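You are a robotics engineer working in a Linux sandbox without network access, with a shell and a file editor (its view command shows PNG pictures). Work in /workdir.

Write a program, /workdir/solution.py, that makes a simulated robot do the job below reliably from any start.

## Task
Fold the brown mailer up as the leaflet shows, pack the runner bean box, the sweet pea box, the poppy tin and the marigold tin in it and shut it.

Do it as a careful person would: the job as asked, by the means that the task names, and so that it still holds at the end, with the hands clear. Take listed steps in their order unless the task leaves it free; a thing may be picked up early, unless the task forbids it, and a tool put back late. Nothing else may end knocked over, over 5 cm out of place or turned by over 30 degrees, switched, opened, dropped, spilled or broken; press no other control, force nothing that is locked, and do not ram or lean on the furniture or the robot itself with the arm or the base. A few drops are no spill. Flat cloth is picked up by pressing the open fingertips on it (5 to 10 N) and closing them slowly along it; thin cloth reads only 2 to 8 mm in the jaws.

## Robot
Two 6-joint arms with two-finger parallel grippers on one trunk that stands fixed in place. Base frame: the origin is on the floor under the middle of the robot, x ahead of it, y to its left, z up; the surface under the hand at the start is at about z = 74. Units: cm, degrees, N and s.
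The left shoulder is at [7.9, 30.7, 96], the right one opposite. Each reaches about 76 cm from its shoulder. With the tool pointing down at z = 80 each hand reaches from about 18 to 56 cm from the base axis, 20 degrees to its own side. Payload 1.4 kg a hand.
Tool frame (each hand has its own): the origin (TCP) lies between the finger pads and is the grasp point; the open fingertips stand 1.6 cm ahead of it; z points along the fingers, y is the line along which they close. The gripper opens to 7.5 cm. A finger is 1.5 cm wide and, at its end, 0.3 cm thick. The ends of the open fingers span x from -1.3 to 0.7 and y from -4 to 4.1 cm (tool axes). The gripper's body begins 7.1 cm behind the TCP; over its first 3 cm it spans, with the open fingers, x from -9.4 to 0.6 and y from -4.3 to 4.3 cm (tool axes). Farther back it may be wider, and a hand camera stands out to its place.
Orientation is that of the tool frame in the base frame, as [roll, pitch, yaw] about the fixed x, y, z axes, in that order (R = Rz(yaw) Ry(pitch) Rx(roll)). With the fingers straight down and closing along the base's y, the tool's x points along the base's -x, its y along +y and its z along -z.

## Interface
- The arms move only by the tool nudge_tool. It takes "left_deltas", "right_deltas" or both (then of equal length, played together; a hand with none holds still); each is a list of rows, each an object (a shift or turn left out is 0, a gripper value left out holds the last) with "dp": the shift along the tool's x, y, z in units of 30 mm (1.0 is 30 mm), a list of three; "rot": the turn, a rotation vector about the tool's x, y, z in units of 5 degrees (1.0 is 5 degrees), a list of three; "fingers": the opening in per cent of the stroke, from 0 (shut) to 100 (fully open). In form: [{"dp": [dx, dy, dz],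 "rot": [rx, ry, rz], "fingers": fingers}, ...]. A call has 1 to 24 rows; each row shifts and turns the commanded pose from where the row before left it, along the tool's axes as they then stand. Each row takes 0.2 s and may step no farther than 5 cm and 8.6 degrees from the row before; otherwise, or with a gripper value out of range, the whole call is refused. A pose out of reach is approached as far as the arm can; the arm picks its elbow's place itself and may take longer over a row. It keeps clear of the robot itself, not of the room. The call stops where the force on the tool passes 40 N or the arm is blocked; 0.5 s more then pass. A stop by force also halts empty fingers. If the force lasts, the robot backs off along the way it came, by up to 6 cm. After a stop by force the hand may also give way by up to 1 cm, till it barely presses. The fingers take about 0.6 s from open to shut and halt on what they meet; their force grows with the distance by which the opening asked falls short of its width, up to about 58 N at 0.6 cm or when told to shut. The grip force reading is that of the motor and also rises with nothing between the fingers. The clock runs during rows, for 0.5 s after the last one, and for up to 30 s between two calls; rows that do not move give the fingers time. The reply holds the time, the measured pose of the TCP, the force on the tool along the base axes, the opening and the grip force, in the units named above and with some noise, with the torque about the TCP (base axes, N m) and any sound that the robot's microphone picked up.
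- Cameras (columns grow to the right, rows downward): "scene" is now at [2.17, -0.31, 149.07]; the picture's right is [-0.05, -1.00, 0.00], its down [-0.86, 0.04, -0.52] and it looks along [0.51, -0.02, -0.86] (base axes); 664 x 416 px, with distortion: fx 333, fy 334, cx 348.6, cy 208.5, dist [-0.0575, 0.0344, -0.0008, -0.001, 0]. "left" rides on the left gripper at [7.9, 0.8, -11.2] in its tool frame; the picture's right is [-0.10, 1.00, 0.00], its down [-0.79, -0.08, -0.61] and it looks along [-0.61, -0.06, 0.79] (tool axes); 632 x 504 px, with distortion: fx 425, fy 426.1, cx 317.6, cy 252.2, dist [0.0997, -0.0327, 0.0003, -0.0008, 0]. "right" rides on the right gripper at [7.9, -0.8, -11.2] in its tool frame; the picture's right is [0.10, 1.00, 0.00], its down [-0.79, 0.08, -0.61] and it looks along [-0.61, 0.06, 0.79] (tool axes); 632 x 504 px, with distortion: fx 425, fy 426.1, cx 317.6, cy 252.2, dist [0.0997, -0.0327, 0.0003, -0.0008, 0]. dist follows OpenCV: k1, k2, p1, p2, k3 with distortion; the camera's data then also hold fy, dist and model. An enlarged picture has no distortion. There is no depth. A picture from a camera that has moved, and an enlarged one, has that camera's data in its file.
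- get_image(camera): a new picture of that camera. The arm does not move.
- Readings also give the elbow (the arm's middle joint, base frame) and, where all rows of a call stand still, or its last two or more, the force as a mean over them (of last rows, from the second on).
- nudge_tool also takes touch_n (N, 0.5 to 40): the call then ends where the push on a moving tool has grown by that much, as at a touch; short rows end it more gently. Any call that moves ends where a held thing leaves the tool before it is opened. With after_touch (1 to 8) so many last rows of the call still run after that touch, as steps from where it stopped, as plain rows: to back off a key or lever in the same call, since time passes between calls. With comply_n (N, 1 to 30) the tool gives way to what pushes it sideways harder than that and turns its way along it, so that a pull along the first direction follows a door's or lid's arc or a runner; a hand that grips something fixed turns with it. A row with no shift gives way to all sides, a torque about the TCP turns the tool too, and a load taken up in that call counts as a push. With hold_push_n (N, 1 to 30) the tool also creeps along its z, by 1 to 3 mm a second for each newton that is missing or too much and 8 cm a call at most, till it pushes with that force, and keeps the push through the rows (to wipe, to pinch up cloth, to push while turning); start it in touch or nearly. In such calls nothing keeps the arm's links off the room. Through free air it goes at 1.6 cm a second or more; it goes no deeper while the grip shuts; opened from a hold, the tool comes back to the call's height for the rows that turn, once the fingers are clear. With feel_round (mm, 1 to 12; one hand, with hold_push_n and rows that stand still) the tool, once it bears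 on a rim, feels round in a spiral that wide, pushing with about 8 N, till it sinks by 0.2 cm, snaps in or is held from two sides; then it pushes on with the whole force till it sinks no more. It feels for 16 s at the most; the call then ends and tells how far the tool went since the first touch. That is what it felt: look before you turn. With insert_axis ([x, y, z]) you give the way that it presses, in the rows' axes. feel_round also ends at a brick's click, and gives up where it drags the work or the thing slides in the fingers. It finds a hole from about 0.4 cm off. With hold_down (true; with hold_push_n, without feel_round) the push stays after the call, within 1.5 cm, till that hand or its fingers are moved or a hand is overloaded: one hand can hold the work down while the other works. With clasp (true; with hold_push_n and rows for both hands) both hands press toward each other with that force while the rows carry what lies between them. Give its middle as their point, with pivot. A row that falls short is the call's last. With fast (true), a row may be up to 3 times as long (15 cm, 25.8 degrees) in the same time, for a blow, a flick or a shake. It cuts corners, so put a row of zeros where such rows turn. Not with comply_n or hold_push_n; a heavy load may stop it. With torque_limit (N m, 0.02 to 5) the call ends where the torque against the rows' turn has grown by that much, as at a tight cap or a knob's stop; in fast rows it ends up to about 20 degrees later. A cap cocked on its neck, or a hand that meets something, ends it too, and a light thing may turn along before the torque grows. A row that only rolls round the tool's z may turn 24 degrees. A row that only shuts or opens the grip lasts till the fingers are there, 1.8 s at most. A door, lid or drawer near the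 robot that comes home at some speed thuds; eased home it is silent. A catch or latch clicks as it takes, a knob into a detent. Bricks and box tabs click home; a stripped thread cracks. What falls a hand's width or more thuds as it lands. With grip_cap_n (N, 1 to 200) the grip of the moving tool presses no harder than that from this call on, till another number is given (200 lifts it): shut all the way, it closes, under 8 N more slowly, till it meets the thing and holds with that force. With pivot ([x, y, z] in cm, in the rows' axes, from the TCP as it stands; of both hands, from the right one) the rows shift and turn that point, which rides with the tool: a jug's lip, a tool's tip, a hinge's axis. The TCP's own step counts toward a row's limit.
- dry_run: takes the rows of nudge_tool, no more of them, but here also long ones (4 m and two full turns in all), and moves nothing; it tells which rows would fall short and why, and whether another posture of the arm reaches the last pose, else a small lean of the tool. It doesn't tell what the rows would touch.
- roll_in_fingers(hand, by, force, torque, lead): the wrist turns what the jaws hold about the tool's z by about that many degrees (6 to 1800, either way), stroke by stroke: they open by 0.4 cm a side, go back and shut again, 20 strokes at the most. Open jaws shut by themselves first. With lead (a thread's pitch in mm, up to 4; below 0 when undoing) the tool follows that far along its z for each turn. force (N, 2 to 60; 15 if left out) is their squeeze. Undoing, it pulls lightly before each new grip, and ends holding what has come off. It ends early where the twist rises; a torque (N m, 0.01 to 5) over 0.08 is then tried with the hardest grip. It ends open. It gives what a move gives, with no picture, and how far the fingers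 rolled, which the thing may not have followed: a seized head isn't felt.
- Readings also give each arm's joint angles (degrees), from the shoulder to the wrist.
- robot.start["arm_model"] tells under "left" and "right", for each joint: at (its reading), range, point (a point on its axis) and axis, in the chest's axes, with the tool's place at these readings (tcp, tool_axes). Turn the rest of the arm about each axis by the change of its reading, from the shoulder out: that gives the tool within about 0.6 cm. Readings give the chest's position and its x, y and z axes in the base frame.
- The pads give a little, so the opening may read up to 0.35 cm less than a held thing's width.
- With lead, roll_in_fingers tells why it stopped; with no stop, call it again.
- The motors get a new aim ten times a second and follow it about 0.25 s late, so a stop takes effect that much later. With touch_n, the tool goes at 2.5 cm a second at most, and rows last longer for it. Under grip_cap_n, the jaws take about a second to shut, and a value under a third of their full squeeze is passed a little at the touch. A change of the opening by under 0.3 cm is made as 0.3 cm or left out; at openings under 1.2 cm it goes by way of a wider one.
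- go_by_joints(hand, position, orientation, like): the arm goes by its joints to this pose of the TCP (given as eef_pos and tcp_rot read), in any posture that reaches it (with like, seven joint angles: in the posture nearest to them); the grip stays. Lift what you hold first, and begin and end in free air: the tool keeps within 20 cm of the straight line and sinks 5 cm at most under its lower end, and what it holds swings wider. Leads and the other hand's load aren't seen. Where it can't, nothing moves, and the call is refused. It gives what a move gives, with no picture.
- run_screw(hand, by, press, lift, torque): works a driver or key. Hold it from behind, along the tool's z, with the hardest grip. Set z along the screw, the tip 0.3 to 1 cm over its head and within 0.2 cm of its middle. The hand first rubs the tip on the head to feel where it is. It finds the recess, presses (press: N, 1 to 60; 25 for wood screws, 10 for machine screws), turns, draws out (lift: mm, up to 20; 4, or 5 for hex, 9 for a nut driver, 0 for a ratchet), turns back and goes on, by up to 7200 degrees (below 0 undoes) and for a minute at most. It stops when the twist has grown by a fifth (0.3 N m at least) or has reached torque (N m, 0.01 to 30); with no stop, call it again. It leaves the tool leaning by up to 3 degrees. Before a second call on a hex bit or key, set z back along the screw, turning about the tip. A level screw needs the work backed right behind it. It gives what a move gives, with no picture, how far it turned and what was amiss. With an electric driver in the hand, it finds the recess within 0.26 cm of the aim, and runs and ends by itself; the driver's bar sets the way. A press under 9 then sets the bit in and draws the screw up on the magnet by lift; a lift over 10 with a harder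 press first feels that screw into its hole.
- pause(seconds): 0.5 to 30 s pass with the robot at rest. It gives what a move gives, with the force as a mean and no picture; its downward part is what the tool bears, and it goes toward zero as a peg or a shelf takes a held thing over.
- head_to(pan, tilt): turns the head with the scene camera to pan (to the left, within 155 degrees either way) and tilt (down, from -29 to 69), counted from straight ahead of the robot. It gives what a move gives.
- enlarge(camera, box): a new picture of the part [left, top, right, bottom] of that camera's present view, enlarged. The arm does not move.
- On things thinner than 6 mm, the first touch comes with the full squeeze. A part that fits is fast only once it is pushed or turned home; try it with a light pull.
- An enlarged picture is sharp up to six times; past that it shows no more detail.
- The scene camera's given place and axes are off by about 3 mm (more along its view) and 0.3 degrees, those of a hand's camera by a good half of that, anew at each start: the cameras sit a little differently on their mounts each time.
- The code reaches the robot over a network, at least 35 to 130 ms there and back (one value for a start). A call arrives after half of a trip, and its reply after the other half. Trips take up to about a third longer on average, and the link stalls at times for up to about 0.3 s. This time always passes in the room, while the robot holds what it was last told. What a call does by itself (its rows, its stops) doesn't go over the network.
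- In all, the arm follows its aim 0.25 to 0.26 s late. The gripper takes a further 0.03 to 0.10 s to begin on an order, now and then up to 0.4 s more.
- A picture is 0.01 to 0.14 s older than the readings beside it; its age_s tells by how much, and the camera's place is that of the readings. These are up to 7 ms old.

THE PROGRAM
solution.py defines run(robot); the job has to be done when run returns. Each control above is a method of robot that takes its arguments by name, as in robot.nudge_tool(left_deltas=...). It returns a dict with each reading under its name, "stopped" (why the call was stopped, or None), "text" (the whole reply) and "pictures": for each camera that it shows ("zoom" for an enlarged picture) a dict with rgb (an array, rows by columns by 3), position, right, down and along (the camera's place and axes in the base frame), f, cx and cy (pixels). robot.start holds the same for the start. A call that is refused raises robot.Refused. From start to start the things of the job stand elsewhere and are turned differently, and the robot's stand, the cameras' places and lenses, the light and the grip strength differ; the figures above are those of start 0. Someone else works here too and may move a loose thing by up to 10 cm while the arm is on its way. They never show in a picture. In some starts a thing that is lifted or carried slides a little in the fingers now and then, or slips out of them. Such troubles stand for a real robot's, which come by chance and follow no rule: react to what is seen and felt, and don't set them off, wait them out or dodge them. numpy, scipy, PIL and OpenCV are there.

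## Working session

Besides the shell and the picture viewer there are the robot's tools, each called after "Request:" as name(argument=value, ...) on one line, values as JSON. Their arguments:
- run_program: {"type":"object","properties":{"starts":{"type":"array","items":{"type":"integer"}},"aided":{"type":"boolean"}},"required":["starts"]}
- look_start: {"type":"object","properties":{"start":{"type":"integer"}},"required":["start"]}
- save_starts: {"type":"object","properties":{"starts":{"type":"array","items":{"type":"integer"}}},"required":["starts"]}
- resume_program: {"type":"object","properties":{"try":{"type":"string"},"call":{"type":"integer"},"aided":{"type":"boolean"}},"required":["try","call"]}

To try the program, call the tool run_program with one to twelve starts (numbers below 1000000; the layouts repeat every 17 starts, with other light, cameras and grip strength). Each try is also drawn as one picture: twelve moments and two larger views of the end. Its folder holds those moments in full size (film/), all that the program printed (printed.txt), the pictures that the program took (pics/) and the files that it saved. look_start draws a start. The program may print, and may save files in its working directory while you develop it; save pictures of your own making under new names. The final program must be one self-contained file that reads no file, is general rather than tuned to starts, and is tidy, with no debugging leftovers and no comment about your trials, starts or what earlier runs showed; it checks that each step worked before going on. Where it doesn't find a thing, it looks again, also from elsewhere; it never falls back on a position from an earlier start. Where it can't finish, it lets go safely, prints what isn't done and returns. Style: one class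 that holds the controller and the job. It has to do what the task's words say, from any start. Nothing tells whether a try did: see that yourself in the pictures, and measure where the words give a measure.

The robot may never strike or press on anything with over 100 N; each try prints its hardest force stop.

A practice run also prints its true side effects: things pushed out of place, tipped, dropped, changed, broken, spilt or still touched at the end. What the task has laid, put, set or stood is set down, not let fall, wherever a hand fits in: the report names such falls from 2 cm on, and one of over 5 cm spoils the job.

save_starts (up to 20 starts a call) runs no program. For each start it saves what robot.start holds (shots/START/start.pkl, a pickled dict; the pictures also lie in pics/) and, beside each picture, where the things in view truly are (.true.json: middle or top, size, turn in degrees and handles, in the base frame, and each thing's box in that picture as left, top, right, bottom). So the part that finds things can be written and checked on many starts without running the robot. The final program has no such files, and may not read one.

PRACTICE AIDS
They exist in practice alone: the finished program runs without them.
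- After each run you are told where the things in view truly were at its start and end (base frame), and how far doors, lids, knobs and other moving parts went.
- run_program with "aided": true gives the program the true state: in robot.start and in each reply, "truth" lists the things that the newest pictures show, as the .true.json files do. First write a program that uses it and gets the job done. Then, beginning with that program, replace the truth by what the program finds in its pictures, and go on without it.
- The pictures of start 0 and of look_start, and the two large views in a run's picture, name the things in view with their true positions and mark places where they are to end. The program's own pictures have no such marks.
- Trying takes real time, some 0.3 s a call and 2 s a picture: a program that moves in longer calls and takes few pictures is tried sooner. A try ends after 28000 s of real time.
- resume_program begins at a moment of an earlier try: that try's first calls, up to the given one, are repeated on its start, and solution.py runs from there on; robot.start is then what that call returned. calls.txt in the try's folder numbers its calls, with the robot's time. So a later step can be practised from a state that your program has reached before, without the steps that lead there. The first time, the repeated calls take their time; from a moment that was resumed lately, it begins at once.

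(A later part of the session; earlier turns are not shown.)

```bash
cd /workdir; cat src/c_vision.py src/z_dev.py dev/x1.py dev/e35.py dev/b.sh
```

```text
    # ----- Seeing the flat blank -----

    def scene(self, points=None, margin=3.0):
        """A picture from the head, enlarged round the given points."""
        shift, rotation = self.scene_fix

        def mended(picture):
            position, view = camera_pose(picture)
            return posed(picture, position + shift, rotation @ view)

        if points is None:
            self.overview = self.robot.get_image(camera="scene")["pictures"]["scene"]
            return mended(self.overview)
        corners = np.reshape(points, (-1, 1, 3)) + margin * np.vstack([np.eye(3), -np.eye(3)])
        pixels = project(mended(self.overview), corners.reshape(-1, 3))
        size = vec(*self.overview["rgb"].shape[1::-1])
        box = np.r_[np.clip(pixels.min(0), 0, size - 40), np.clip(pixels.max(0), 40, size)]
        reply = self.robot.enlarge(camera="scene", box=[int(b) for b in box])
        return mended(reply["pictures"]["zoom"])

    def hand_view(self, hand):
        picture = self.robot.get_image(camera=hand)["pictures"][hand]
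        return posed(picture, *self.true_camera(hand, *self.true_pose(hand, self.joints(hand))))

    @staticmethod
    def colours(picture):
        """Masks of the card and of the table, and every pixel's hue without the colour cast."""
        logs = np.log(cv2.GaussianBlur(picture["rgb"].astype(np.float32), (0, 0), 0.8) + 4)
        hue = logs[..., :2] - logs[..., 1:]
        some, centre = hue[::4, ::4].reshape(-1, 2), TABLE_HUE
        for radius in (0.12, 0.09, 0.06, 0.05):
            near = np.linalg.norm(some - centre, axis=1) < radius
            if near.sum() > 100:
                centre = some[near].mean(0)
        hue = hue - 0.8 * (centre - TABLE_HUE)
        table = np.linalg.norm(hue - TABLE_HUE, axis=2) < 0.11
        card = np.all((hue > (0.06, 0.14)) & (hue < (0.33, 0.5)), axis=2)
        return card, table, hue

    def match_blank(self, picture, origin, axes, reach, turns, scale):
        """The blank's pose, near the given one, that best fits the picture's colours."""
        card, table, _ = self.colours(picture)
        half, span = int(30 * scale), int((30 + reach) * scale)
        middle = vec(0, 7, 0)
        grid = np.arange(-span, span + 1) / scale
        plane = np.dstack([*np.meshgrid(grid, grid), np.full((len(grid),) * 2, CARD)])
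        seen = sample(card * 1.0 - table, project(picture, origin + (plane + middle) @ axes.T))
        found = []
        for angle in turns:
            shape = np.zeros((2 * half + 1,) * 2, np.uint8)
            corners = (OUTLINE - middle[:2]) @ turn(Z, angle)[:2, :2].T * scale + half
            cv2.fillPoly(shape, [np.round(corners * 8).astype(np.int32)], 1, shift=3)
            pattern = 2.0 * shape - cv2.dilate(shape, np.ones((int(4 * scale) + 1,) * 2, np.uint8))
            fit = cv2.matchTemplate(seen, pattern.astype(np.float32), cv2.TM_CCORR)
            _, score, _, place = cv2.minMaxLoc(fit)
            found.append((score, angle, (vec(*place) - (span - half)) / scale))
        _, angle, shift = max(found, key=lambda f: f[0])
        turned = axes @ turn(Z, angle)
        return origin + axes @ (middle + np.r_[shift, 0]) - turned @ middle, turned

    @staticmethod
    def find_edges(picture, layers, points, normals, reach):
        """Look across each expected edge for the step from card to table."""
        red, card, table = layers
        pixels = project(picture, points)
        tangent = project(picture, points + 0.05 * np.cross(Z, normals)) - pixels
        across = tangent[:, ::-1] * (1, -1) / (np.linalg.norm(tangent, axis=1)[:, None] + 1e-9)
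        outward = project(picture, points + 0.05 * normals) - pixels
        across *= np.sign(np.sum(across * outward, axis=1))[:, None]
        steps = np.arange(-reach - 6, reach + 6.01, 0.5)
        lines = (pixels[:, None] + steps[:, None] * across[:, None]).transpose(2, 0, 1)[::-1]
        level = map_coordinates(red, lines, order=1, mode="nearest")
        on_card, on_table = (map_coordinates(mask, lines, order=0) for mask in (card, table))
        drop = np.pad(level[:, :-2] - level[:, 2:], ((0, 0), (1, 1)))
        k = np.arange(12, len(steps) - 12)
        score = drop[:, k] * (on_card[:, k - 5] & on_card[:, k - 9]
                              & (on_table[:, k + 5] | on_table[:, k + 8] | on_table[:, k + 12]))
        best, each = k[score.argmax(1)], np.arange(len(points))
        a, b, c = (drop[each, best + n] for n in (-1, 0, 1))
        offset = steps[best] + np.clip(0.25 * (a - c) / np.minimum(a - 2 * b + c, -1e-6), -0.5, 0.5)
        good = (score.max(1) > 6) & in_view(picture, pixels, 6)
        return good, pixels + offset[:, None] * across, across

    def fit_view(self, picture, origin, axes):
        """The camera's pose if the blank lies at the given one, and that pose's weight matrix."""
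        card, table, _ = self.colours(picture)
        layers = cv2.GaussianBlur(picture["rgb"][..., 0].astype(np.float32), (0, 0), 0.7), card, table
        rough, rough_axes = self.match_blank(picture, origin, axes, 4, range(-8, 9, 2), 3)
        position, view = camera_pose(picture)
        position = origin + axes @ rough_axes.T @ (position - rough)
        view = axes @ rough_axes.T @ view
        points, normals = map(np.vstack, zip(*[along_edges(p) for p in [OUTLINE] + SLOTS]))
        points, normals = origin + CARD * Z + points @ axes[:, :2].T, normals @ axes[:, :2].T

        def camera(x):
            return posed(picture, position + x[:3], turn(x[3:]) @ view)

        x = np.zeros(6)
        for reach in (25, 14, 7, 3, 2):
            good, edges, across = self.find_edges(camera(x), layers, points, normals, reach)
            if good.sum() < 60:
                return None
            fit = least_squares(
                lambda x: np.r_[np.sum((project(camera(x), points[good]) - edges[good])
                                       * across[good], axis=1), 0.1 * x],
                x, loss="cauchy", f_scale=max(reach / 5, 0.5))
            x = fit.x
        if np.mean(np.abs(fit.fun[:-6]) < 1) < 0.85:
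            return None
        return camera_pose(camera(x)), fit.jac.T @ fit.jac

    def find_blank(self):
        """Locate the flat blank from the head; its known size also trues that camera."""
        for _ in range(3):
            origin, axes = self.match_blank(self.scene(), vec(36, 0, TABLE), np.eye(3), 32,
                                            range(0, 360, 6), 1)
            picture = self.scene(origin + OUTLINE @ axes[:, :2].T, 2)
            origin, axes = self.match_blank(picture, origin, axes, 3, range(-6, 7), 3)
            fitted = self.fit_view(picture, origin, axes)
            if fitted is None:
                continue
            (position, view), _ = fitted
            given, given_view = camera_pose(picture)
            twist = turn(Z, turn_of(given_view @ view.T)[2])
            self.axes = twist @ axes
            self.origin = np.r_[(given + twist @ (origin - position))[:2], TABLE]
            if not self.scene_fix[0].any():
                self.scene_fix = (position - given)[2] * Z, twist @ view @ given_view.T
            self.seen = self.state()
            return
        raise Unfinished("the flat mailer was not found")

    # ----- Seeing the mailer as it is folded -----

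    def state(self, **changes):
        return State(self.origin, self.axes, {**self.angles, **changes})

    def evidence(self, picture):
        """For each pixel: above 0 where it speaks for card, below 0 where it speaks against it."""
        def covered(polygon):
            rim = along_edges(polygon, 0.5)[0]
            pixels = project(picture, np.c_[rim, np.full(len(rim), TABLE)])
            mask = np.zeros(picture["rgb"].shape[:2], np.uint8)
            return cv2.fillConvexPoly(mask, cv2.convexHull(pixels.astype(np.int32)), 1)

        card = self.colours(picture)[0]
        return (np.where(card, 1 - 0.7 * covered(self.leaflet), -1) * covered(self.top)).astype(np.float32)

    def refine(self, likeness, guess, loose, sizes):
        """The best state near a guess, and its score. Loose panels may be at any angle."""
        first = np.r_[0.0, 0, 0, [guess.angles[name] for name in PANELS]]
        spread = np.r_[3, 3, 10, [90 if name in loose else 12 for name in PANELS]]
        least = np.r_[[-np.inf] * 3, [-35 if re.search("ear|wing|lid|flap", name) else 0 for name in PANELS]]
        u, v, yaw, *rest = np.eye(len(first))
        bend = dict(zip(PANELS, rest))
        for name in [f"{hand} {part}" for hand in self.locked for part in LOCKED_SIDE]:
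            bend[name] *= 0
        bend["floor"] *= guess.angles["floor"] > 0
        ways = [0.1 * u, 0.1 * v, 0.4 * yaw, 0.4 * yaw + 0.1 * u, *bend.values(), bend["floor"] + bend["back"],
                bend["back"] - 1.5 * bend["lid"], bend["lid"] - 3 * bend["flap"],
                0.1 * v - 0.5 * bend["back"] + bend["front"],
                *(bend[hand + " outer"] - 2 * bend[hand + " top"] for hand in HANDS)]

        def state(x):
            return State(guess.origin + guess.axes[:, :2] @ x[:2], guess.axes @ turn(Z, x[2]),
                         dict(zip(PANELS, x[3:])))

        def rated(x):
            x = np.maximum(x, least)
            return likeness(state(x)) - 3 * np.sum(np.log1p(((x - first) / spread) ** 2)), x

        def along(way, steps):
            tried = [rated(best[1] + step * way) for step in steps if way.any()]
            return max([best] + tried, key=lambda found: found[0])

        best = rated(first)
        for size in sizes:
            for _ in range(5):
                before = best
                for way in ways:
                    best = along(way, (-size, size))
                if best is before:
                    break
                best = along(best[1] - before[1], (0.5, 1, 2))
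            for name in loose if size in (8, 2) else ():
                best = along(bend[name], np.arange(-28, 125, 4) - best[1] @ bend[name])
        return best[0], state(best[1])

    def look(self, *outcomes):
        """Find the mailer's pose and angles: as believed, as last seen, or with one of these outcomes."""
        self.park()
        guesses = [self.state(), self.seen] + [self.state(**outcome) for outcome in outcomes]
        loose = [name for name in PANELS if np.ptp([guess.angles[name] for guess in guesses]) > 10]
        points = np.vstack([placed(panel_poses(guess), CORNERS) for guess in guesses])
        rng = np.random.default_rng(0)
        for margin in (2.5, 10, 20):
            picture = self.scene(points, margin)
            evidence = self.evidence(picture)
            score = likeness(picture, evidence)
            if margin > 5:
                strays = [State(origin + np.r_[rng.normal(0, margin / 2, 2), 0],
                                axes @ turn(Z, rng.normal(0, 2 * margin)), angles)
                          for origin, axes, angles in guesses for _ in range(500)]
                guesses = guesses + sorted(strays, key=score)[-4:]
            _, rough = max((self.refine(score, guess, loose, (8, 4)) for guess in guesses), key=lambda found: found[0])
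            _, found = self.refine(score, rough, loose, (2, 1, 0.5))
            shape = silhouette(picture, panel_poses(found))
            left_out = cv2.erode(np.uint8((evidence > 0.9) & (shape == 0)), np.ones((5, 5)))
            bare = cv2.erode(np.uint8(self.colours(picture)[1] & (shape == 1)), np.ones((5, 5)))
            misfit = (left_out.sum() + bare.sum()) / max(shape.sum(), 1)
            self.dev_look(picture, guesses, loose, found, misfit)
            if misfit < 0.02:
                self.origin, self.axes, self.angles = found
                self.seen = self.state()
                return
        raise Unfinished("the mailer was lost from sight")

    # ----- Calibrating the arms on the blank -----

    def is_free(self, hand, tip, axes, guess=None, floor=TABLE + 4):
        """Joint angles if the pose is in easy reach and clear of the table and the robot's stand."""
        tcp = tip - axes @ TIP
        camera, heel = tcp + axes @ (9, 0, -11), tcp + axes @ (-9, 0, -7)
        if min(camera[2], heel[2]) < floor + 2 or min(camera[0], heel[0]) < 23:
            return None
        angles, margin = self.inverse(hand, tcp, axes, guess)
        return angles if margin > 7 else None

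    def calibration_poses(self, hand, count):
        """Varied poses from which the hand's camera sees much of the blank's outline."""
        rng = np.random.default_rng(0)
        outline = self.origin + along_edges(OUTLINE, 1.0)[0] @ self.axes[:, :2].T
        poses = []
        for _ in range(3000):
            tip = vec(rng.uniform(30, 46), -SIDE[hand] * rng.uniform(-4, 26), rng.uniform(81, 87))
            axes = turn(np.r_[rng.uniform(-38, 38, 2), 0]) @ turn(Z, rng.uniform(-90, 90)) @ DOWN
            camera = posed(self.lens[hand], *self.true_camera(hand, tip - axes @ TIP, axes))
            pixels = project(camera, outline)
            pixels = pixels[in_view(camera, pixels, 10) & (pixels[:, 1] < 300)]
            if len(pixels) > 55 and np.sqrt(np.linalg.eigvalsh(np.cov(pixels.T))[0]) > 55:
                angles = self.is_free(hand, tip, axes)
                if angles is not None and np.all(np.abs(angles[3:] - (15, 90, 0)) < (60, 55, 85)):
                    poses.append((angles, tip, axes))
            if len(poses) == 60:
                break
        chosen = poses[:1]
        while len(chosen) < min(count, len(poses)):
            chosen.append(max(poses, key=lambda p: min(np.linalg.norm(p[0] - c[0]) for c in chosen)))
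        return [pose[1:] for pose in sorted(chosen, key=lambda p: p[0][5])]

    def fit_errors(self, hand, views):
        """Fit the arm's errors to views (joint angles, camera pose, weight). Gives the worst miss."""
        terms = []
        for angles, (position, view), weight in views:
            lever = np.eye(6)
            lever[:3, 3:] = np.radians(np.cross(np.eye(3), 16 * view[:, 2]).T)
            spread = lever @ np.linalg.inv(weight) @ lever.T + np.diag([0.05] * 3 + [0.1] * 3) ** 2
            terms.append((angles, self.gravity_torques(hand, angles), position, view, lever,
                          np.linalg.inv(np.linalg.cholesky(spread))))

        def misses(errors):
            out = [(errors - ERROR_MEAN) / ERROR_SPREAD]
            for angles, torques, position, view, lever, whiten in terms:
                pose = self.true_pose(hand, angles, errors, torques)
                at, axes = self.true_camera(hand, *pose, errors)
                spin = np.degrees(cv2.Rodrigues(axes @ view.T)[0].ravel())
                out.append(whiten @ lever @ np.r_[at - position, spin])
            return np.concatenate(out)

        fit = least_squares(misses, self.errors[hand], x_scale=10 * ERROR_SPREAD, max_nfev=8)
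        self.errors[hand] = fit.x
        self.aim[hand] = Waypoint(*self.tip(hand, self.command[hand]))
        return np.linalg.norm(fit.fun[len(ERROR_MEAN):].reshape(-1, 6), axis=1).max()

    def calibrate(self, hand):
        """Learn where the hand truly is, from its camera's views of the blank."""
        for count in (8, 10, 12):
            views = []
            for tip, axes in self.calibration_poses(hand, count):
                self.move({hand: [(tip, axes, 0), (tip, axes)]})
                if fitted := self.fit_view(self.hand_view(hand), self.origin, self.axes):
                    views.append((self.joints(hand), *fitted))
            self.park()
            before = self.origin
            self.find_blank()
            unmoved = np.linalg.norm(self.origin - before) < 0.15
            self.log("calibration", hand, len(views), (self.origin - before).round(2))
            if unmoved and len(views) >= 6 and self.fit_errors(hand, views) < 7:
                return
        raise Unfinished(f"the {hand} hand's camera did not make out the mailer")

    # ----- development only -----
    calls = 0
    clicks = 0
    astray = False
    shots = 0
    truth = None
    def log(self, *a):
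        with open('log.txt', 'a') as f: print('[%.0f/%d]' % (self.reply['time'], getattr(self.robot, 'n', 0)), *a, file=f)
    def dev_set(self, **k): self.__dict__.update(k)
    def dev_route(self, hand, spread, best, least, ends):
        if least > 3: self.log('route', hand, round(spread), len(best), round(least, 1), np.round(ends, 1))
    def dev_inside(self, name, seen, spot):
        t = (self.truth or {}).get(name)
        self.log('in', name, '%.2f' % self.miss, seen and (self.axes.T @ (seen.foot - spot.foot)).round(1), *(['true', (self.axes.T @ (t['centre'] - spot.foot)).round(1), t['yaw'], t['tilt']] if t else []))
    def dev_look(self, picture, guesses, loose, found, misfit):
        import pickle
        ab = lambda k: ''.join(w[0] for w in k.split()) if ' ' in k else k
        self.shots += 1; d = dict(pic=picture, guesses=[tuple(g) for g in guesses], found=tuple(found), top=self.top, leaflet=self.leaflet, locked=list(self.locked)); err = ''
        if 'brown mailer' in (self.truth or {}):
            m = self.truth['brown mailer']; n = self.robot.n; A = self.truth_angles(n); d.update(truth=m, angles=A)
            e = found.axes.T @ (found.origin - m['centre'])
            err = '| err %.1f %.1f/%.0f ' % (*e[:2], wrap(turn_of(found.axes)[2] - m['yaw'])) + ' '.join('%s:%.0f' % (ab(k), a) for k, a in A.items() if abs(a - found.angles[k]) > 5) + (' tilt %s' % m['tilt'] if m['tilt'] else '')
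        pickle.dump(d, open('view%02d.pkl' % self.shots, 'wb'))
        skip = [h + ' ' + p for h in self.locked for p in LOCKED_SIDE]
        self.log('LOOK%d' % self.shots, '%.1f %.1f/%.0f' % (*found.origin[:2], turn_of(found.axes)[2]), ' '.join('%s:%.0f' % (ab(k), a) for k, a in found.angles.items() if abs(a) > 5 and k not in skip), 'mis %.3f' % misfit, err)
    def trace(self, deltas):
        self.note(self.reply)
        extra=[l[:110] for l in self.reply['text'].split('\n') if not l.startswith(('time','left_','right_','chest','head','left joints','right joints')) and 'as much as was asked' not in l and 'stops so far' not in l and 'heard: click' not in l]
        if extra: self.log('!!', extra); open('stops.txt','a').write('call %d\n%s\n%s\n' % (self.robot.n, self.reply['text'], {h: (a.tip, a.axes[:,2], a.push) for h, a in self.aim.items()}))
    def note(self, r):
        if self.truth is None: self.truth = {}
        for t in r.get('truth', []): self.truth[t['name'].replace('brown mailer ', '')] = dict(t, when=self.robot.n)
    def true_angles(self):
        return {''.join(w[0] for w in k.split()): round(t['now']) for k, t in self.truth.items() if 'now' in t and abs(t['now']) > 1.5 and t['when'] >= self.robot.n - 1}
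    def show(self, tag, *hands):
        m = self.truth.get('brown mailer', {})
        self.log(tag, *['%s uvw %s lag %s' % (h[0], (self.axes.T @ (self.tip(h)[0] - self.origin)).round(1), (self.axes.T @ self.lag(h)).round(1)) for h in hands], str(self.true_angles()).replace("'", ''), self.where())
    def st(self, tag, *hands):
        self.log(tag,str(self.true_angles()).replace("'",'').replace(': ',':').replace(', ',' '),*['%s(%.1f %.1f %.1f) F(%.0f %.0f %.0f)'%(h[0],*(self.axes.T@(self.tip(h)[0]-self.origin)),*(self.axes.T@self.reply[h+'_ft_force'])) for h in hands],self.where())
    def sl(self, tag, h):
        A=self.truth_angles(); self.log(tag,'gap %.2f grip %.0f'%(self.gap(h),self.reply[h+'_gripper_force']),'o%.1f t%.1f i%.1f f%.0f b%.0f'%tuple(A.get(k,-1) for k in (h+' outer',h+' top',h+' inner','front','back')),'(%.1f %.1f %.1f) Fz %.0f'%(*(self.axes.T@(self.tip(h)[0]-self.origin)),self.reply[h+'_ft_force'][2]),'CLICK'*self.clicks)
    def sync(self):
        m=self.truth['brown mailer']; self.origin=vec(*m['centre'][:2],TABLE); self.axes=turn(Z,m['yaw']); self.angles=self.truth_angles()
    def truth_angles(self, since=0):
        N={'front wall':'front','back wall':'back','tuck flap':'flap'}
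        return {N.get(k,k).replace('lid wing','wing').replace('wall top','top').replace(' wall',''):t['now'] for k,t in self.truth.items() if 'now' in t and t['when'] >= since}
    def where(self):
        if 'brown mailer' not in self.truth: return ''
        m = self.truth['brown mailer']; d = self.axes.T @ (m['centre'] - self.origin)
        return 'box %.1f %.1f %.1f/%.0f%s' % (*d, wrap(m['yaw'] - turn_of(self.axes)[2]), ' tilt %s' % m['tilt'] if m['tilt'] else '')
    def snap(self, name, where=(0, 3, 3), r=16):
        if isinstance(where, str):
            p = self.hand_view(where)
        else:
            p = self.scene([self.at(*where)], r)
        self.shots += 1; cv2.imwrite('s%02d_%s.png' % (self.shots, name), p['rgb'][:, :, ::-1]); return p
    def save(self, name):
        import pickle, os
        d = {k: v for k, v in self.__dict__.items() if k != 'robot'}; d['aim'] = {h: tuple(a) for h, a in self.aim.items()}; d['packs'] = {k: tuple(p) for k, p in self.packs.items()}; d['seen'] = tuple(self.seen)
        pickle.dump((d, self.robot.n), open(name + '.ck', 'wb')); self.log('CHECKPOINT', name, os.path.basename(os.getcwd()), 'call', self.robot.n)
    @classmethod
    def load(cls, robot, path):
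        import pickle
        d, n = pickle.load(open('/workdir/runs/' + path + '.ck', 'rb')); j = cls.__new__(cls); j.__dict__.update(d); j.robot = Spy(robot, j); j.robot.n = n; j.aim = {h: Waypoint(*a) for h, a in j.aim.items()}; j.packs = {k: Pack(*p) for k, p in d.get('packs', {}).items()}; j.seen = State(*d['seen']) if 'seen' in d else None; return j
    @classmethod
    def fresh(cls, robot):
        j = cls(robot); j.robot = Spy(robot, j); j.note(robot.start); return j

class Spy:
    def __init__(s, r, j): s.r = r; s.n = 0; s.j = j; s.start = r.start; s.Refused = r.Refused
    def __getattr__(s, k):
        def f(**kw):
            out = getattr(s.r, k)(**kw); s.n += 1; s.j.note(out); return out
        return f
np.set_printoptions(precision=2, suppress=True, linewidth=220)
STAGES='prep clear walls ears side1 side2 pack crease shut'.split()
def lean(toward,deg,x): return frame(-Z*cos(deg)+toward*sin(deg),x)
def uvw(j,h): return j.axes.T@(j.tip(h)[0]-j.origin)
def guarded(f):
    def run(robot):
        import traceback
        try: f(robot)
        except Exception as e:
            open('log.txt','a').write(traceback.format_exc()); print('FAILED',repr(e))
        cv2.imwrite('end.png',robot.enlarge(camera='scene',box=[170,60,520,330])['pictures']['zoom']['rgb'][:,:,::-1])
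    return run
def chain(j,after=None,until=None):
    S=dict(zip(STAGES,j.steps().values()))
    for n in STAGES[STAGES.index(after)+1 if after else 0:STAGES.index(until)+1 if until else None]:
        S[n](); j.save(n)
@guarded
def run(robot):
    chain(MailerJob.fresh(robot))
#!/bin/bash
cd /workdir; cat src/[a-y]_*.py src/z_dev.py "$@" > solution.py; python3 -m py_compile solution.py
```

```bash
cd /workdir; cat src/f_fold.py src/g_pack.py src/e_slide.py
```

```text
    # ----- Folding: the front and back walls -----

    def tool(self, toward_u, toward_v, camera_side=(0, -1)):
        """Tool axes with the fingers down, but tilted by these angles toward +u and +v."""
        slope = np.tan(np.radians([toward_u, toward_v]))
        return self.axes @ frame(np.r_[slope, -1], vec(*camera_side, 0))

    def on(self, panel, u, v, angles, axes=None, opening=None, press=0.0, shove=0.0, off=0.4):
        """A waypoint on a panel's outer face, at the place that is (u, v) in the flat blank.

        The panel is pressed the way that it folds, and shoved toward its crease.
        """
        rotation, shift = folded({**self.angles, "floor": 0, **angles})[panel]
        push = rotation @ np.r_[-shove * vec(*PANELS[panel].way), press]
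        return Waypoint(self.at(*(rotation @ vec(u, v, -off) + shift)), axes, opening, self.axes @ push)

    @staticmethod
    def by_pad(point, outward):
        """The same waypoint for the pad of one open finger: the one on the outward side."""
        across = point.axes[:, 1] * np.sign(point.axes[:, 1] @ outward)
        return point._replace(tip=point.tip - across * point.opening / 2)

    def pinning(self, u, v, axes, force):
        """Waypoints that come down on flat card and pin it to the table."""
        return [(self.at(u, v, 1.6), axes, 0), (self.at(u, v, 0.5), axes, 0, -force * Z)]

    def lift_edge(self, hand, edge, angles, shove):
        """Swing flat card up by the friction of a pad on its edge; anew and harder if it slips off."""
        for shove in shove + np.arange(4):
            self.go({hand: [edge(5, 1.2), edge(0, 1, -3)]})
            self.go({hand: [edge(0, 0, -4, shove), edge(0, 0, -2, shove), edge(0, 0, -2, shove)]}, step=1)
            self.go({hand: [edge(a, 0, min(a / 4, 2.5), shove) for a in angles]}, step=1)
            give = self.tip(hand, self.command[hand])[0] - self.aim[hand].tip
            self.st("lift %d lag %.2f" % (shove, self.lag(hand) @ give / (give @ give)), hand)
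            if self.lag(hand) @ give < 0.55 * give @ give:
                return self.go({hand: [edge(0.7 * angles[-1], shove=0.4 * shove), edge(0.45 * angles[-1], 0.3),
                                       edge(0.45 * angles[-1], 3)]}, step=1.5)
            self.go({hand: [edge(angles[-1], 2)]})
        raise Interrupted("the card slipped off the finger")

    def raise_walls(self):
        """With the lid to one side: crease the front and back walls so that they stay up."""
        rear, fore = HANDS if self.axes[1, 1] > 0 else HANDS[::-1]
        near = -np.sign(self.axes[0, 0])
        u = 3 * near * (1 if self.origin[0] > 35.5 else -1)

        def lean(angle):
            return frame(vec(0, -near * sin(angle), -cos(angle)), -X)

        def swung(angle, radius):
            return self.at(u, 5.65 + radius * cos(angle), radius * sin(angle))

        def edge(angle, beyond=0.0, lift=0.0, shove=0.0):
            push = self.axes @ turn(X, -angle) @ vec(0, shove, lift)
            point = Waypoint(swung(180 - angle, 17.1 + beyond), self.tool(0, 5, (near, 0)), 7.5, push)
            return self.by_pad(point, -self.axes[:, 1])

        def front(angle, press=0.0, shove=0.0, off=0.4):
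            return self.on("front", u, -10.15, {"front": angle}, lean(54 + angle / 12), 0, press, shove, off)

        def back(angle, press=0.0, off=0.4):
            return self.on("back", u, 11.4, {"back": angle}, lean(-56), 0, press, off=off)

        rest = max(self.angles["back"], 6)
        if self.angles["front"] < 14:
            # A little fold in the back crease leaves both ends of the blank off the table.
            self.go({rear: self.way_to(rear, self.at(u, 7.5, 8), lean(-50), 0) + self.pinning(u, 7.5, lean(-50), 18),
                     fore: self.way_to(fore, *edge(25, 3)[:3])})
            self.lift_edge(fore, edge, (3, 8, 16, 26, 35), 12)
            self.st("rocked")
            to_floor = [(self.at(u, 7.5, 0.5), None), (self.at(u, 7, 3), lean(-34)), (self.at(u, 0, 3), None)]
        else:
            self.go({rear: self.way_to(rear, self.at(u, 1, 9), lean(-34), 0),
                     fore: self.way_to(fore, self.at(u, -17, 9), lean(8), 0)})
            to_floor = [(self.at(u, 0, 3), None)]
        # The shut fingers slide under the front wall and fold it over.
        self.go({fore: [(self.at(u, -16, 7), lean(8), 0), (self.at(u, -15, 3), lean(54)), (self.at(u, -13, 0.65), None)]})
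        self.st("ramp", fore)
        self.go({fore: [(self.at(u, -9.6, 0.65), None)]}, step=1.2)
        self.go({rear: to_floor})
        self.go({rear: [(self.at(u, 0, 0.5), None, 0, -18 * Z)]}, step=1)
        self.go({fore: [front(a, 6.5) for a in (15, 30, 50, 70, 90, 110, 125, 138)]}, step=1.5)
        self.go({fore: [front(144, 9), front(145, 12, 5)]})
        self.st("front over", fore)
        if self.tip(fore)[0][2] < TABLE + 1.1:
            raise Interrupted("the front wall was missed")
        # The folded front wall pins the mailer while the other hand goes round behind the lid.
        low = max(rest - 12, 0)
        self.go({rear: [(self.at(u, 0.3, 0.5), None), (self.at(u, 3, 6), None), (swung(rest + 12, 25.5), None),
                        (swung(low + 7, 25), lean(-56)), (swung(low + 1.5, 23.7), None)]})
        self.st("ramp", rear)
        self.go({rear: [(swung(low + 1.8, 21), None), (swung(low + 3, 20), None)]}, step=1.2)
        self.go({rear: [(swung(a, radius), lean(-tilt)) for a, radius, tilt in (
            (10, 20, 58), (20, 19.8, 64), (30, 19.5, 68), (40, 18.5, 68), (50, 16, 68), (58, 13, 66), (67, 10, 62),
            (78, 7, 58)) if a > low] + [back(a, 5.5) for a in (100, 120, 132, 142)]}, step=2)
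        self.st("back over", rear, fore)
        self.go({fore: [front(145, 11, 3)], rear: [back(146, 8)]})
        for _ in range(2):
            self.robot.pause(seconds=22)
        self.st("pressed", rear, fore)
        self.go({fore: [front(140, 8, 4)], rear: [back(a, off=0.5) for a in (135, 110, 85, 55)]
                 + [(self.at(u, 17, 5), lean(-50))]}, step=1.5)
        self.go({fore: [front(a, off=0.5) for a in (135, 110, 80, 55)] + [(self.at(u, -14, 6), lean(40))]}, step=2)
        self.angles.update(floor=0, front=86, back=83)

    def carry_plan(self, origin, yaw):
        """The hand and the waypoints that take the mailer by its front wall farthest toward a pose."""
        spin = wrap(yaw - turn_of(self.axes)[2])
        wall, _ = folded(self.angles)["front"]
        card, plans = KDTree(self.card_points()), []
        for hand, u, side, lean in product(HANDS, (-6, -3, 3, 6), (1, -1), (-25, 0, 25)):
            if (self.chain[hand]["point"][0] - self.origin) @ self.axes[:, 1] > -5:
                continue
            axes = self.axes @ wall @ turn(Z, lean) @ frame(Y, side * X)
            tip = self.on("front", u, -8.6, {}, off=0).tip
            way, angles = [], self.reach(hand, tip - 3 * axes[:, 2], axes)
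            for part in np.linspace(0, 1, 9):
                swing, place = turn(Z, part * spin), self.origin + part * (origin - self.origin)
                pose = place + swing @ (tip - self.origin), swing @ axes
                if angles is None or (angles := self.reach(hand, *pose, angles)) is None:
                    break
                centres, radii = (balls[-9:] for balls in self.arm_balls(hand, angles, 0))
                if np.min(card.query(self.origin + (centres - place) @ swing)[0] - radii) < 1.2:
                    break
                way.append(Waypoint(*pose))
                cost = abs(u) + abs(lean) / 5 + way[0].tip[1] * SIDE[hand] - 50 * len(way)
                plans.append((cost, hand, way[:], place, swing @ self.axes))
        if not plans:
            raise Unfinished("the front wall is out of reach")
        return min(plans, key=lambda plan: plan[0])[1:]

    def facing_place(self):
        """Where the mailer is to stand while its front wall faces the robot."""
        x = min(max(40.3, self.top[:, 0].min() + 8), self.leaflet[:, 0].min() - 17.5)
        return vec(x, self.middle, TABLE)

    def is_facing(self, slack=1.0):
        return (np.linalg.norm(self.origin - self.facing_place()) < 2 * slack
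                and abs(wrap(turn_of(self.axes)[2] + 90)) < 6 * slack)

    def carry(self):
        """Take the mailer by its front wall and turn it to face the robot, as far as one grip goes."""
        hand, way, origin, axes = self.carry_plan(self.facing_place(), -90)
        first, last = way[0], way[-1]
        self.log("carry", hand, len(way))
        self.go({hand: self.way_to(hand, first.tip - 7 * first.axes[:, 2], first.axes, 4) + [first]})
        self.go({hand: [(None, None, 0)]}, grip_cap_n=20)
        self.go({hand: [(point.tip + 0.4 * Z, point.axes) for point in way] + [last]}, step=2, swing=5)
        self.origin, self.axes = origin, axes
        self.go({hand: [(None, None, 3), (None, None, 3), (last.tip - 7 * last.axes[:, 2], None)]},
                grip_cap_n=200)

    # ----- Folding: the ears and the sides -----

    def pin_floor(self, hand, u, force=16):
        """Reach into the mailer and pin its floor."""
        axes = self.tool(-30 * SIDE[hand], 27)
        self.go({hand: self.way_to(hand, self.at(u, -0.7, 1.6) - 10 * axes[:, 2], axes, 0)
                 + self.pinning(u, -0.7, axes, force)})

    def unpin(self, hand):
        tip, axes = self.aim[hand][:2]
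        self.go({hand: [(tip, axes), (tip - 12 * axes[:, 2], axes)]})

    def ears_out(self, hand):
        return [ear for ear in ("back", "front") if self.angles[f"{hand} {ear} ear"] < 87]

    def fold_ears(self, hand):
        """Bend the ears of one side well past square, so that they stay turned in."""
        side, other = SIDE[hand], OTHER[hand]
        # The ear's angle, and how far the hand leans out, leans to the robot and is rolled there.
        leans = {"back": ([0, 60, 90, 145], [50, 45, 40, 25], [0, 15, 28, 38], [0, 0, 0, 0]),
                 "front": ([0, 60, 90, 145], [15, 30, 35, 38], [22, 16, 10, 0], [2.4, 0.9, 0.3, 0])}
        self.pin_floor(other, -2 * side)
        for ear in self.ears_out(hand):
            name, (stages, out, back, aside) = f"{hand} {ear} ear", leans[ear]
            v, most, outside = (7.8, 157, 19) if ear == "back" else (-7.8, 144, 13.8)

            def behind(angle, press=0.0, u=13.8):
                axes = self.tool(-side * np.interp(angle, stages, out), np.interp(angle, stages, back),
                                 (side * np.interp(angle, stages, aside), -1))
                return self.on(name, side * u, v, {name: angle}, axes, 0, press)

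            start = self.angles[name] - (18 if self.angles[name] < 20 else 30)
            first = behind(start, u=outside)
            self.go({hand: self.way_to(hand, first.tip + 8 * Z, first.axes, 0) + [first, behind(start)]})
            self.angles[name] = 95
            self.go({hand: [behind(a, min(a / 10, 2.3)) for a in (0, 25, 50, 75, 100, 120, 140, most) if a > start]},
                    step=1.5)
            self.robot.pause(seconds=14)
            self.st(name, hand)
            self.go({hand: [behind(a) for a in (135, 115, 95, 65)]}, step=1)
            self.go({hand: [(self.at(side * 16, np.sign(v) * 3, 7), None)]})
        self.unpin(other)

    def square_walls(self, hand):
        """Nudge the back and front walls upright, from where folding the ears has left them."""
        side = SIDE[hand]

        def back(angle, press=0.0, u=8.3):
            return self.on("back", side * u, 9.4, {"back": angle}, self.tool(-62 * side, -6), 0, press, off=0.9)

        def front(angle, press=0.0):
            return self.on("front", side * 4, -9.6, {"front": angle}, self.tool(-25 * side, 25, (side, -1)), 0, press)

        self.go({hand: self.way_to(hand, self.at(side * 19, 3, 7), back(0).axes, 0) + [back(50, u=16), back(50)]})
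        self.go({hand: [back(70), back(92, 3.5)]}, step=1)
        self.go({hand: [back(90), back(70)]}, step=0.5)
        self.go({hand: [back(65, u=16), (self.at(side * 17, -4, 9), front(0).axes), (front(45).tip + 7 * Z, None),
                        front(45)]})
        self.go({hand: [front(70), front(91, 2)]}, step=1)
        self.go({hand: [front(70)]}, step=0.6)
        self.go({hand: [(front(55).tip + 8 * Z, None)]})
        self.angles.update(front=85, back=85)
        self.st("square")

    def bend(self, hand):
        """How far a side's inner wall is bent from its outer wall."""
        return self.angles[hand + " top"] + self.angles[hand + " inner"]

    def on_inner(self, hand, outer, bend, u, *more, **named):
        """A waypoint on a side's inner wall, with the outer wall up and the two bent so far."""
        angles = {f"{hand} outer": outer, f"{hand} top": bend / 2, f"{hand} inner": bend / 2}
        return self.on(f"{hand} inner", SIDE[hand] * u, 0, angles, *more, **named)

    def curl_side(self, hand):
        """Bend the end of a side's flat strip up a little, and slide the shut fingers under it."""
        side = SIDE[hand]

        def edge(bend, beyond=0.0, lift=0.0, shove=0.0):
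            point = self.on_inner(hand, 0, bend, 22.1 + beyond, self.tool(-12 * side, 3), 2.8, lift, shove, off=0.14)
            return self.by_pad(point, side * self.axes[:, 0])

        self.go({hand: self.way_to(hand, *edge(50, 4)[:3])})
        self.lift_edge(hand, edge, (5, 12, 25, 40, 54, 66), 8)
        self.go({hand: [(self.at(side * 25, 0, 6), None), (self.at(side * 25, 0, 6), self.tool(-54 * side, 10), 0),
                        (self.at(side * 23.6, 0, 0.75), None)]})
        self.st("ramp", hand)
        self.go({hand: [(self.at(side * 21.3, 0, 0.75), None), (self.at(side * 20.1, 0, 1.1), None)]}, step=0.8)

    def roll_side(self, hand):
        """Stand a side's outer wall up against the ears, and turn its inner wall in over them."""
        side, outer, bend = SIDE[hand], self.angles[hand + " outer"], max(self.bend(hand), 35)

        def behind(outer, bend, lean, opening, press=0.0, u=19.8, off=0.2):
            point = self.on_inner(hand, outer, bend, u, self.tool(-side * lean, 22), opening, press, off=off)
            return self.by_pad(point, -side * self.axes[:, 0])

        rise = [(a, bend, lean, opening) for a, lean, opening in (
            (0, 48, 0), (15, 45, 1.5), (40, 38, 5), (65, 33, 7.5), (90, 30, 7.5)) if a > outer - 15]
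        if outer < 15:
            self.curl_side(hand)
        else:
            self.go({hand: self.way_to(hand, *behind(outer, bend, *rise[0][2:], off=2.5)[:3])})
        self.go({hand: [behind(*stage, 2) for stage in rise]}, step=0.8)
        self.st("up", hand)
        self.go({OTHER[hand]: [self.aim[OTHER[hand]]._replace(push=-13 * Z)],
                 hand: [behind(90, *stage) for stage in (
                     (60, 30, 7.5, 4), (90, 22, 7.5, 3.5, 20.3), (115, 14, 7, 3.5, 20.6)) if stage[0] > bend - 25]},
                step=1)
        self.st("over", hand)

    def lock_side(self, hand):
        """Roll a side's wall over, pinch it flat and push its two tabs home in the floor."""
        side, upright = SIDE[hand], self.tool(0, 22)
        inward = -side * self.axes[:, 0]
        self.pin_floor(OTHER[hand], side, 22)
        if self.angles[hand + " outer"] > 80:
            self.go({hand: self.way_to(hand, self.at(side * 8, -3, 10), upright, 6)})
        else:
            if not self.locked and min(self.angles["front"], self.angles["back"]) < 84:
                self.square_walls(hand)
            self.roll_side(hand)
        self.angles.update({f"{hand} {part}": angle for part, angle in LOCKED_SIDE.items()})
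        for gap, w, down in ((4.6, 2.8, 2), (3.2, 1.6, 4), (2.3, 1.1, 4)):
            self.go({hand: [(self.at(side * (10.2 - gap / 2), 0, w), upright, gap, 2 * inward - down * Z)]}, step=0.6)
            self.sl("gap %.1f" % gap, hand)
        pinch = Waypoint(self.at(side * 9.6, 0, 1.8), upright, 0, 2 * inward)
        for _ in range(3):
            # The hard pinch brings the tabs over their slots, and the light one lets them sink in.
            for cap in (200, 4, 10):
                self.go({hand: [pinch] * 3}, step=0.3, grip_cap_n=cap)
            self.sl("pinched", hand)
            if not 0.6 < self.gap(hand) < 1.6:
                raise Interrupted("the side wall is not between the fingers")
            for down in (9, 14, 19):
                if self.clicks < 2 and self.tip(hand)[0][2] > TABLE + 0.8:
                    self.go({hand: [pinch._replace(push=pinch.push - down * Z)]})
                    self.sl("  down %d" % down, hand)
            if self.clicks >= 2:
                break
            self.go({hand: [pinch._replace(opening=1.5, tip=pinch.tip + 0.5 * Z)] * 2})
        self.go({hand: [pinch, pinch._replace(opening=3), pinch._replace(opening=3)]}, grip_cap_n=200)
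        self.go({hand: [(self.at(side * 9.5, -3, 10), None)]})
        self.unpin(OTHER[hand])

    # ----- Packing -----

    def spot_for(self, name):
        """How a pack is to lie in the mailer: on its own side, on top of what is there already."""
        kind = PACKS[name]
        level = max([CARD] + [height for other, height in self.packed.items() if PACKS[other].side == kind.side])
        return Pack(self.at(3.3 * kind.side, 0.3, level), self.axes @ turn(Z, 90), vec(*kind.size))

    def put_in(self, name, spot):
        """Carry a pack from the table over the mailer's rim, and set it down inside."""
        grasp, heading = self.plan_grasp(name, self.packs[name], True)
        hand = grasp.hand
        if self.take(name, grasp, heading):
            point = Waypoint(spot.foot + spot.axes @ grasp.tip, spot.axes @ grasp.axes)
            beside = self.at(18 * SIDE[hand], -1, 3.5)
            over = np.r_[point.tip[:2], TABLE + 8]
            del self.packs[name]
            self.move({hand: [(self.aim[hand].tip + 3.2 * Z, None)]}, step=1.5, carrying=True)
            self.set_down(grasp, self.way_to(hand, beside, point.axes) + [
                (np.r_[beside[:2], over[2]], None), (over, None), (point.tip + 1.5 * Z, None), point])
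            self.move({hand: [(np.r_[self.aim[hand].tip[:2], over[2]], None)]}, step=1.5)
        self.move({hand: [(None, None, 7.5)] * 2}, grip_cap_n=200)
        self.draw_back(hand, 6)

    def height_inside(self, name, spot):
        """How high a pack stands in the mailer, or None if it is not seen in there."""
        picture = self.scene([self.at(0, 0, 3)], 12)
        for level in (spot.foot[2], TABLE + CARD):
            seen = self.fit_pack(picture, name, level)
            self.dev_inside(name, seen, spot)
            if seen and np.all(np.abs((seen.foot - self.origin) @ self.axes)[:2] < (8, 4.5)):
                return level - TABLE + seen.size[2]
        opening = self.origin + np.dstack(np.meshgrid(np.arange(-9, 9, 0.25), np.arange(-5.3, 5.3, 0.25), 6)) @ self.axes.T
        shown = sample(self.pack_mask(picture, name), project(picture, opening)).sum() / 16
        return spot.foot[2] - TABLE + spot.size[2] if shown > 3 else None

    def pack(self):
        for name in PACKS:
            for _ in range(5):
                self.clear_table()
                spot = self.spot_for(name)
                self.put_in(name, spot)
                self.look()
                if height := self.height_inside(name, spot):
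                    self.packed[name] = height
                    self.packs.pop(name, None)
                    break
            else:
                raise Unfinished(f"the {name} would not go in")

    # ----- Sliding the flat blank into place -----

    def room_for(self, origin, axes):
        """How far the flat blank, lying so, is from the leaflet, the packs and the table's edge."""
        outline = origin + along_edges(OUTLINE, 1.0)[0] @ axes[:, :2].T
        return min(-depth_in(self.leaflet, outline).max(), self.off_packs(outline),
                   depth_in(self.top, origin + axes @ HUB) - 7)

    def sideways_place(self):
        """Where the hub is to be while the lid points to one side."""
        x = min(max(39, self.top[:, 0].min() + 14.5), self.leaflet[:, 0].min() - 24.5)
        return vec(x, self.middle, TABLE)

    def out_of_place(self, origin, axes):
        return (np.linalg.norm(origin + axes @ HUB - self.sideways_place())
                + abs(wrap(turn_of(axes)[2], 180)) / 5)

    def in_notches(self, notches, origin, axes, out=0.0):
        """Each hand's waypoint on the table, in its notch or so far out of it."""
        across = axes @ unit(notches[0][0] - notches[1][0])
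        points = {}
        for hand, (place, way) in zip(HANDS, notches):
            foot = origin + axes @ (place + out * way)
            if across[1] < 0.3 or depth_in(self.top, foot) < 1.5:
                return None
            for lean in (0, 15, -15, 28, -28, 40):
                tool = turn(across, -lean) @ frame(-Z, np.cross(Z, across))
                corner = tool @ (0.75 * np.sign(lean), 0, 0)
                if self.reach(hand, foot - corner, tool) is not None:
                    points[hand] = Waypoint(foot - corner, tool, 0, 3 * SIDE[hand] * across - 4 * Z)
                    break
            else:
                return None
        return points

    def plan_slide(self, shunned):
        """The pair of notches, and the poses on the way, that bring the blank nearest its place."""
        hub, yaw = self.origin + self.axes @ HUB, turn_of(self.axes)[2]
        room = min(self.room_for(self.origin, self.axes) - 0.2, 1.5)
        pairs = [(k, (a, b)) for k, (a, b) in enumerate(permutations(NOTCHES, 2))
                 if min(a[1] @ unit(a[0] - b[0]), b[1] @ unit(b[0] - a[0])) > 0.68
                 and np.linalg.norm(a[0] - b[0]) > 20 and self.in_notches((a, b), self.origin, self.axes, 2.2)]
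        plans = []
        for spin, ahead in product((wrap(-yaw), wrap(180 - yaw), 0), (0, -5, 5)):
            poses = []
            for part in np.linspace(0, 1, 9):
                axes = turn(Z, yaw + part * spin)
                origin = hub + part * (self.sideways_place() + ahead * X - hub) - axes @ HUB
                if abs(spin) > 125 or self.room_for(origin, axes) < room:
                    break
                poses.append((origin, axes))
            for k, notches in pairs:
                way, lean = [], 0
                for pose in poses:
                    if not (points := self.in_notches(notches, *pose)):
                        break
                    way.append(points)
                    lean = max(lean, *(1 + point.axes[2, 2] for point in points.values()))
                    plans.append((self.out_of_place(*pose) + 8 * lean + 5 * shunned.count(k), k, notches, way[:]))
        return min((plan for plan in plans if len(plan[3]) > 1), key=lambda plan: plan[0], default=None)

    def place_blank(self):
        """Slide the blank between two fingertips until it lies in front with the lid to one side."""
        shunned = []
        for slides in range(9):
            before = self.out_of_place(self.origin, self.axes)
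            if before < 3.5 + 0.35 * slides and self.room_for(self.origin, self.axes) > 0.7:
                return
            if not (plan := self.plan_slide(shunned)):
                break
            cost, k, notches, way = plan
            self.log("slide %.1f -> %.1f" % (before, cost), [n[0][:2] for n in notches], len(way),
                     [round(np.degrees(np.arccos(-p.axes[2, 2].clip(-1, 1)))) for w in (way[0], way[-1]) for p in w.values()])
            start = self.in_notches(notches, self.origin, self.axes, 2.2)
            if self.move({hand: self.way_to(hand, point.tip + 7 * Z, point.axes, 0)
                          + [(point.tip + Z, None), point._replace(push=-4 * Z)] for hand, point in start.items()}):
                self.move({hand: [points[hand] for points in way] for hand in HANDS}, step=1.3, swing=5)
            self.move({hand: [(self.aim[hand].tip + 1.5 * Z, None)] for hand in HANDS}, step=0.5)
            self.park()
            self.find_blank()
            if self.out_of_place(self.origin, self.axes) > before - 2:
                shunned.append(k)
        raise Unfinished("the flat mailer could not be slid into place")
```

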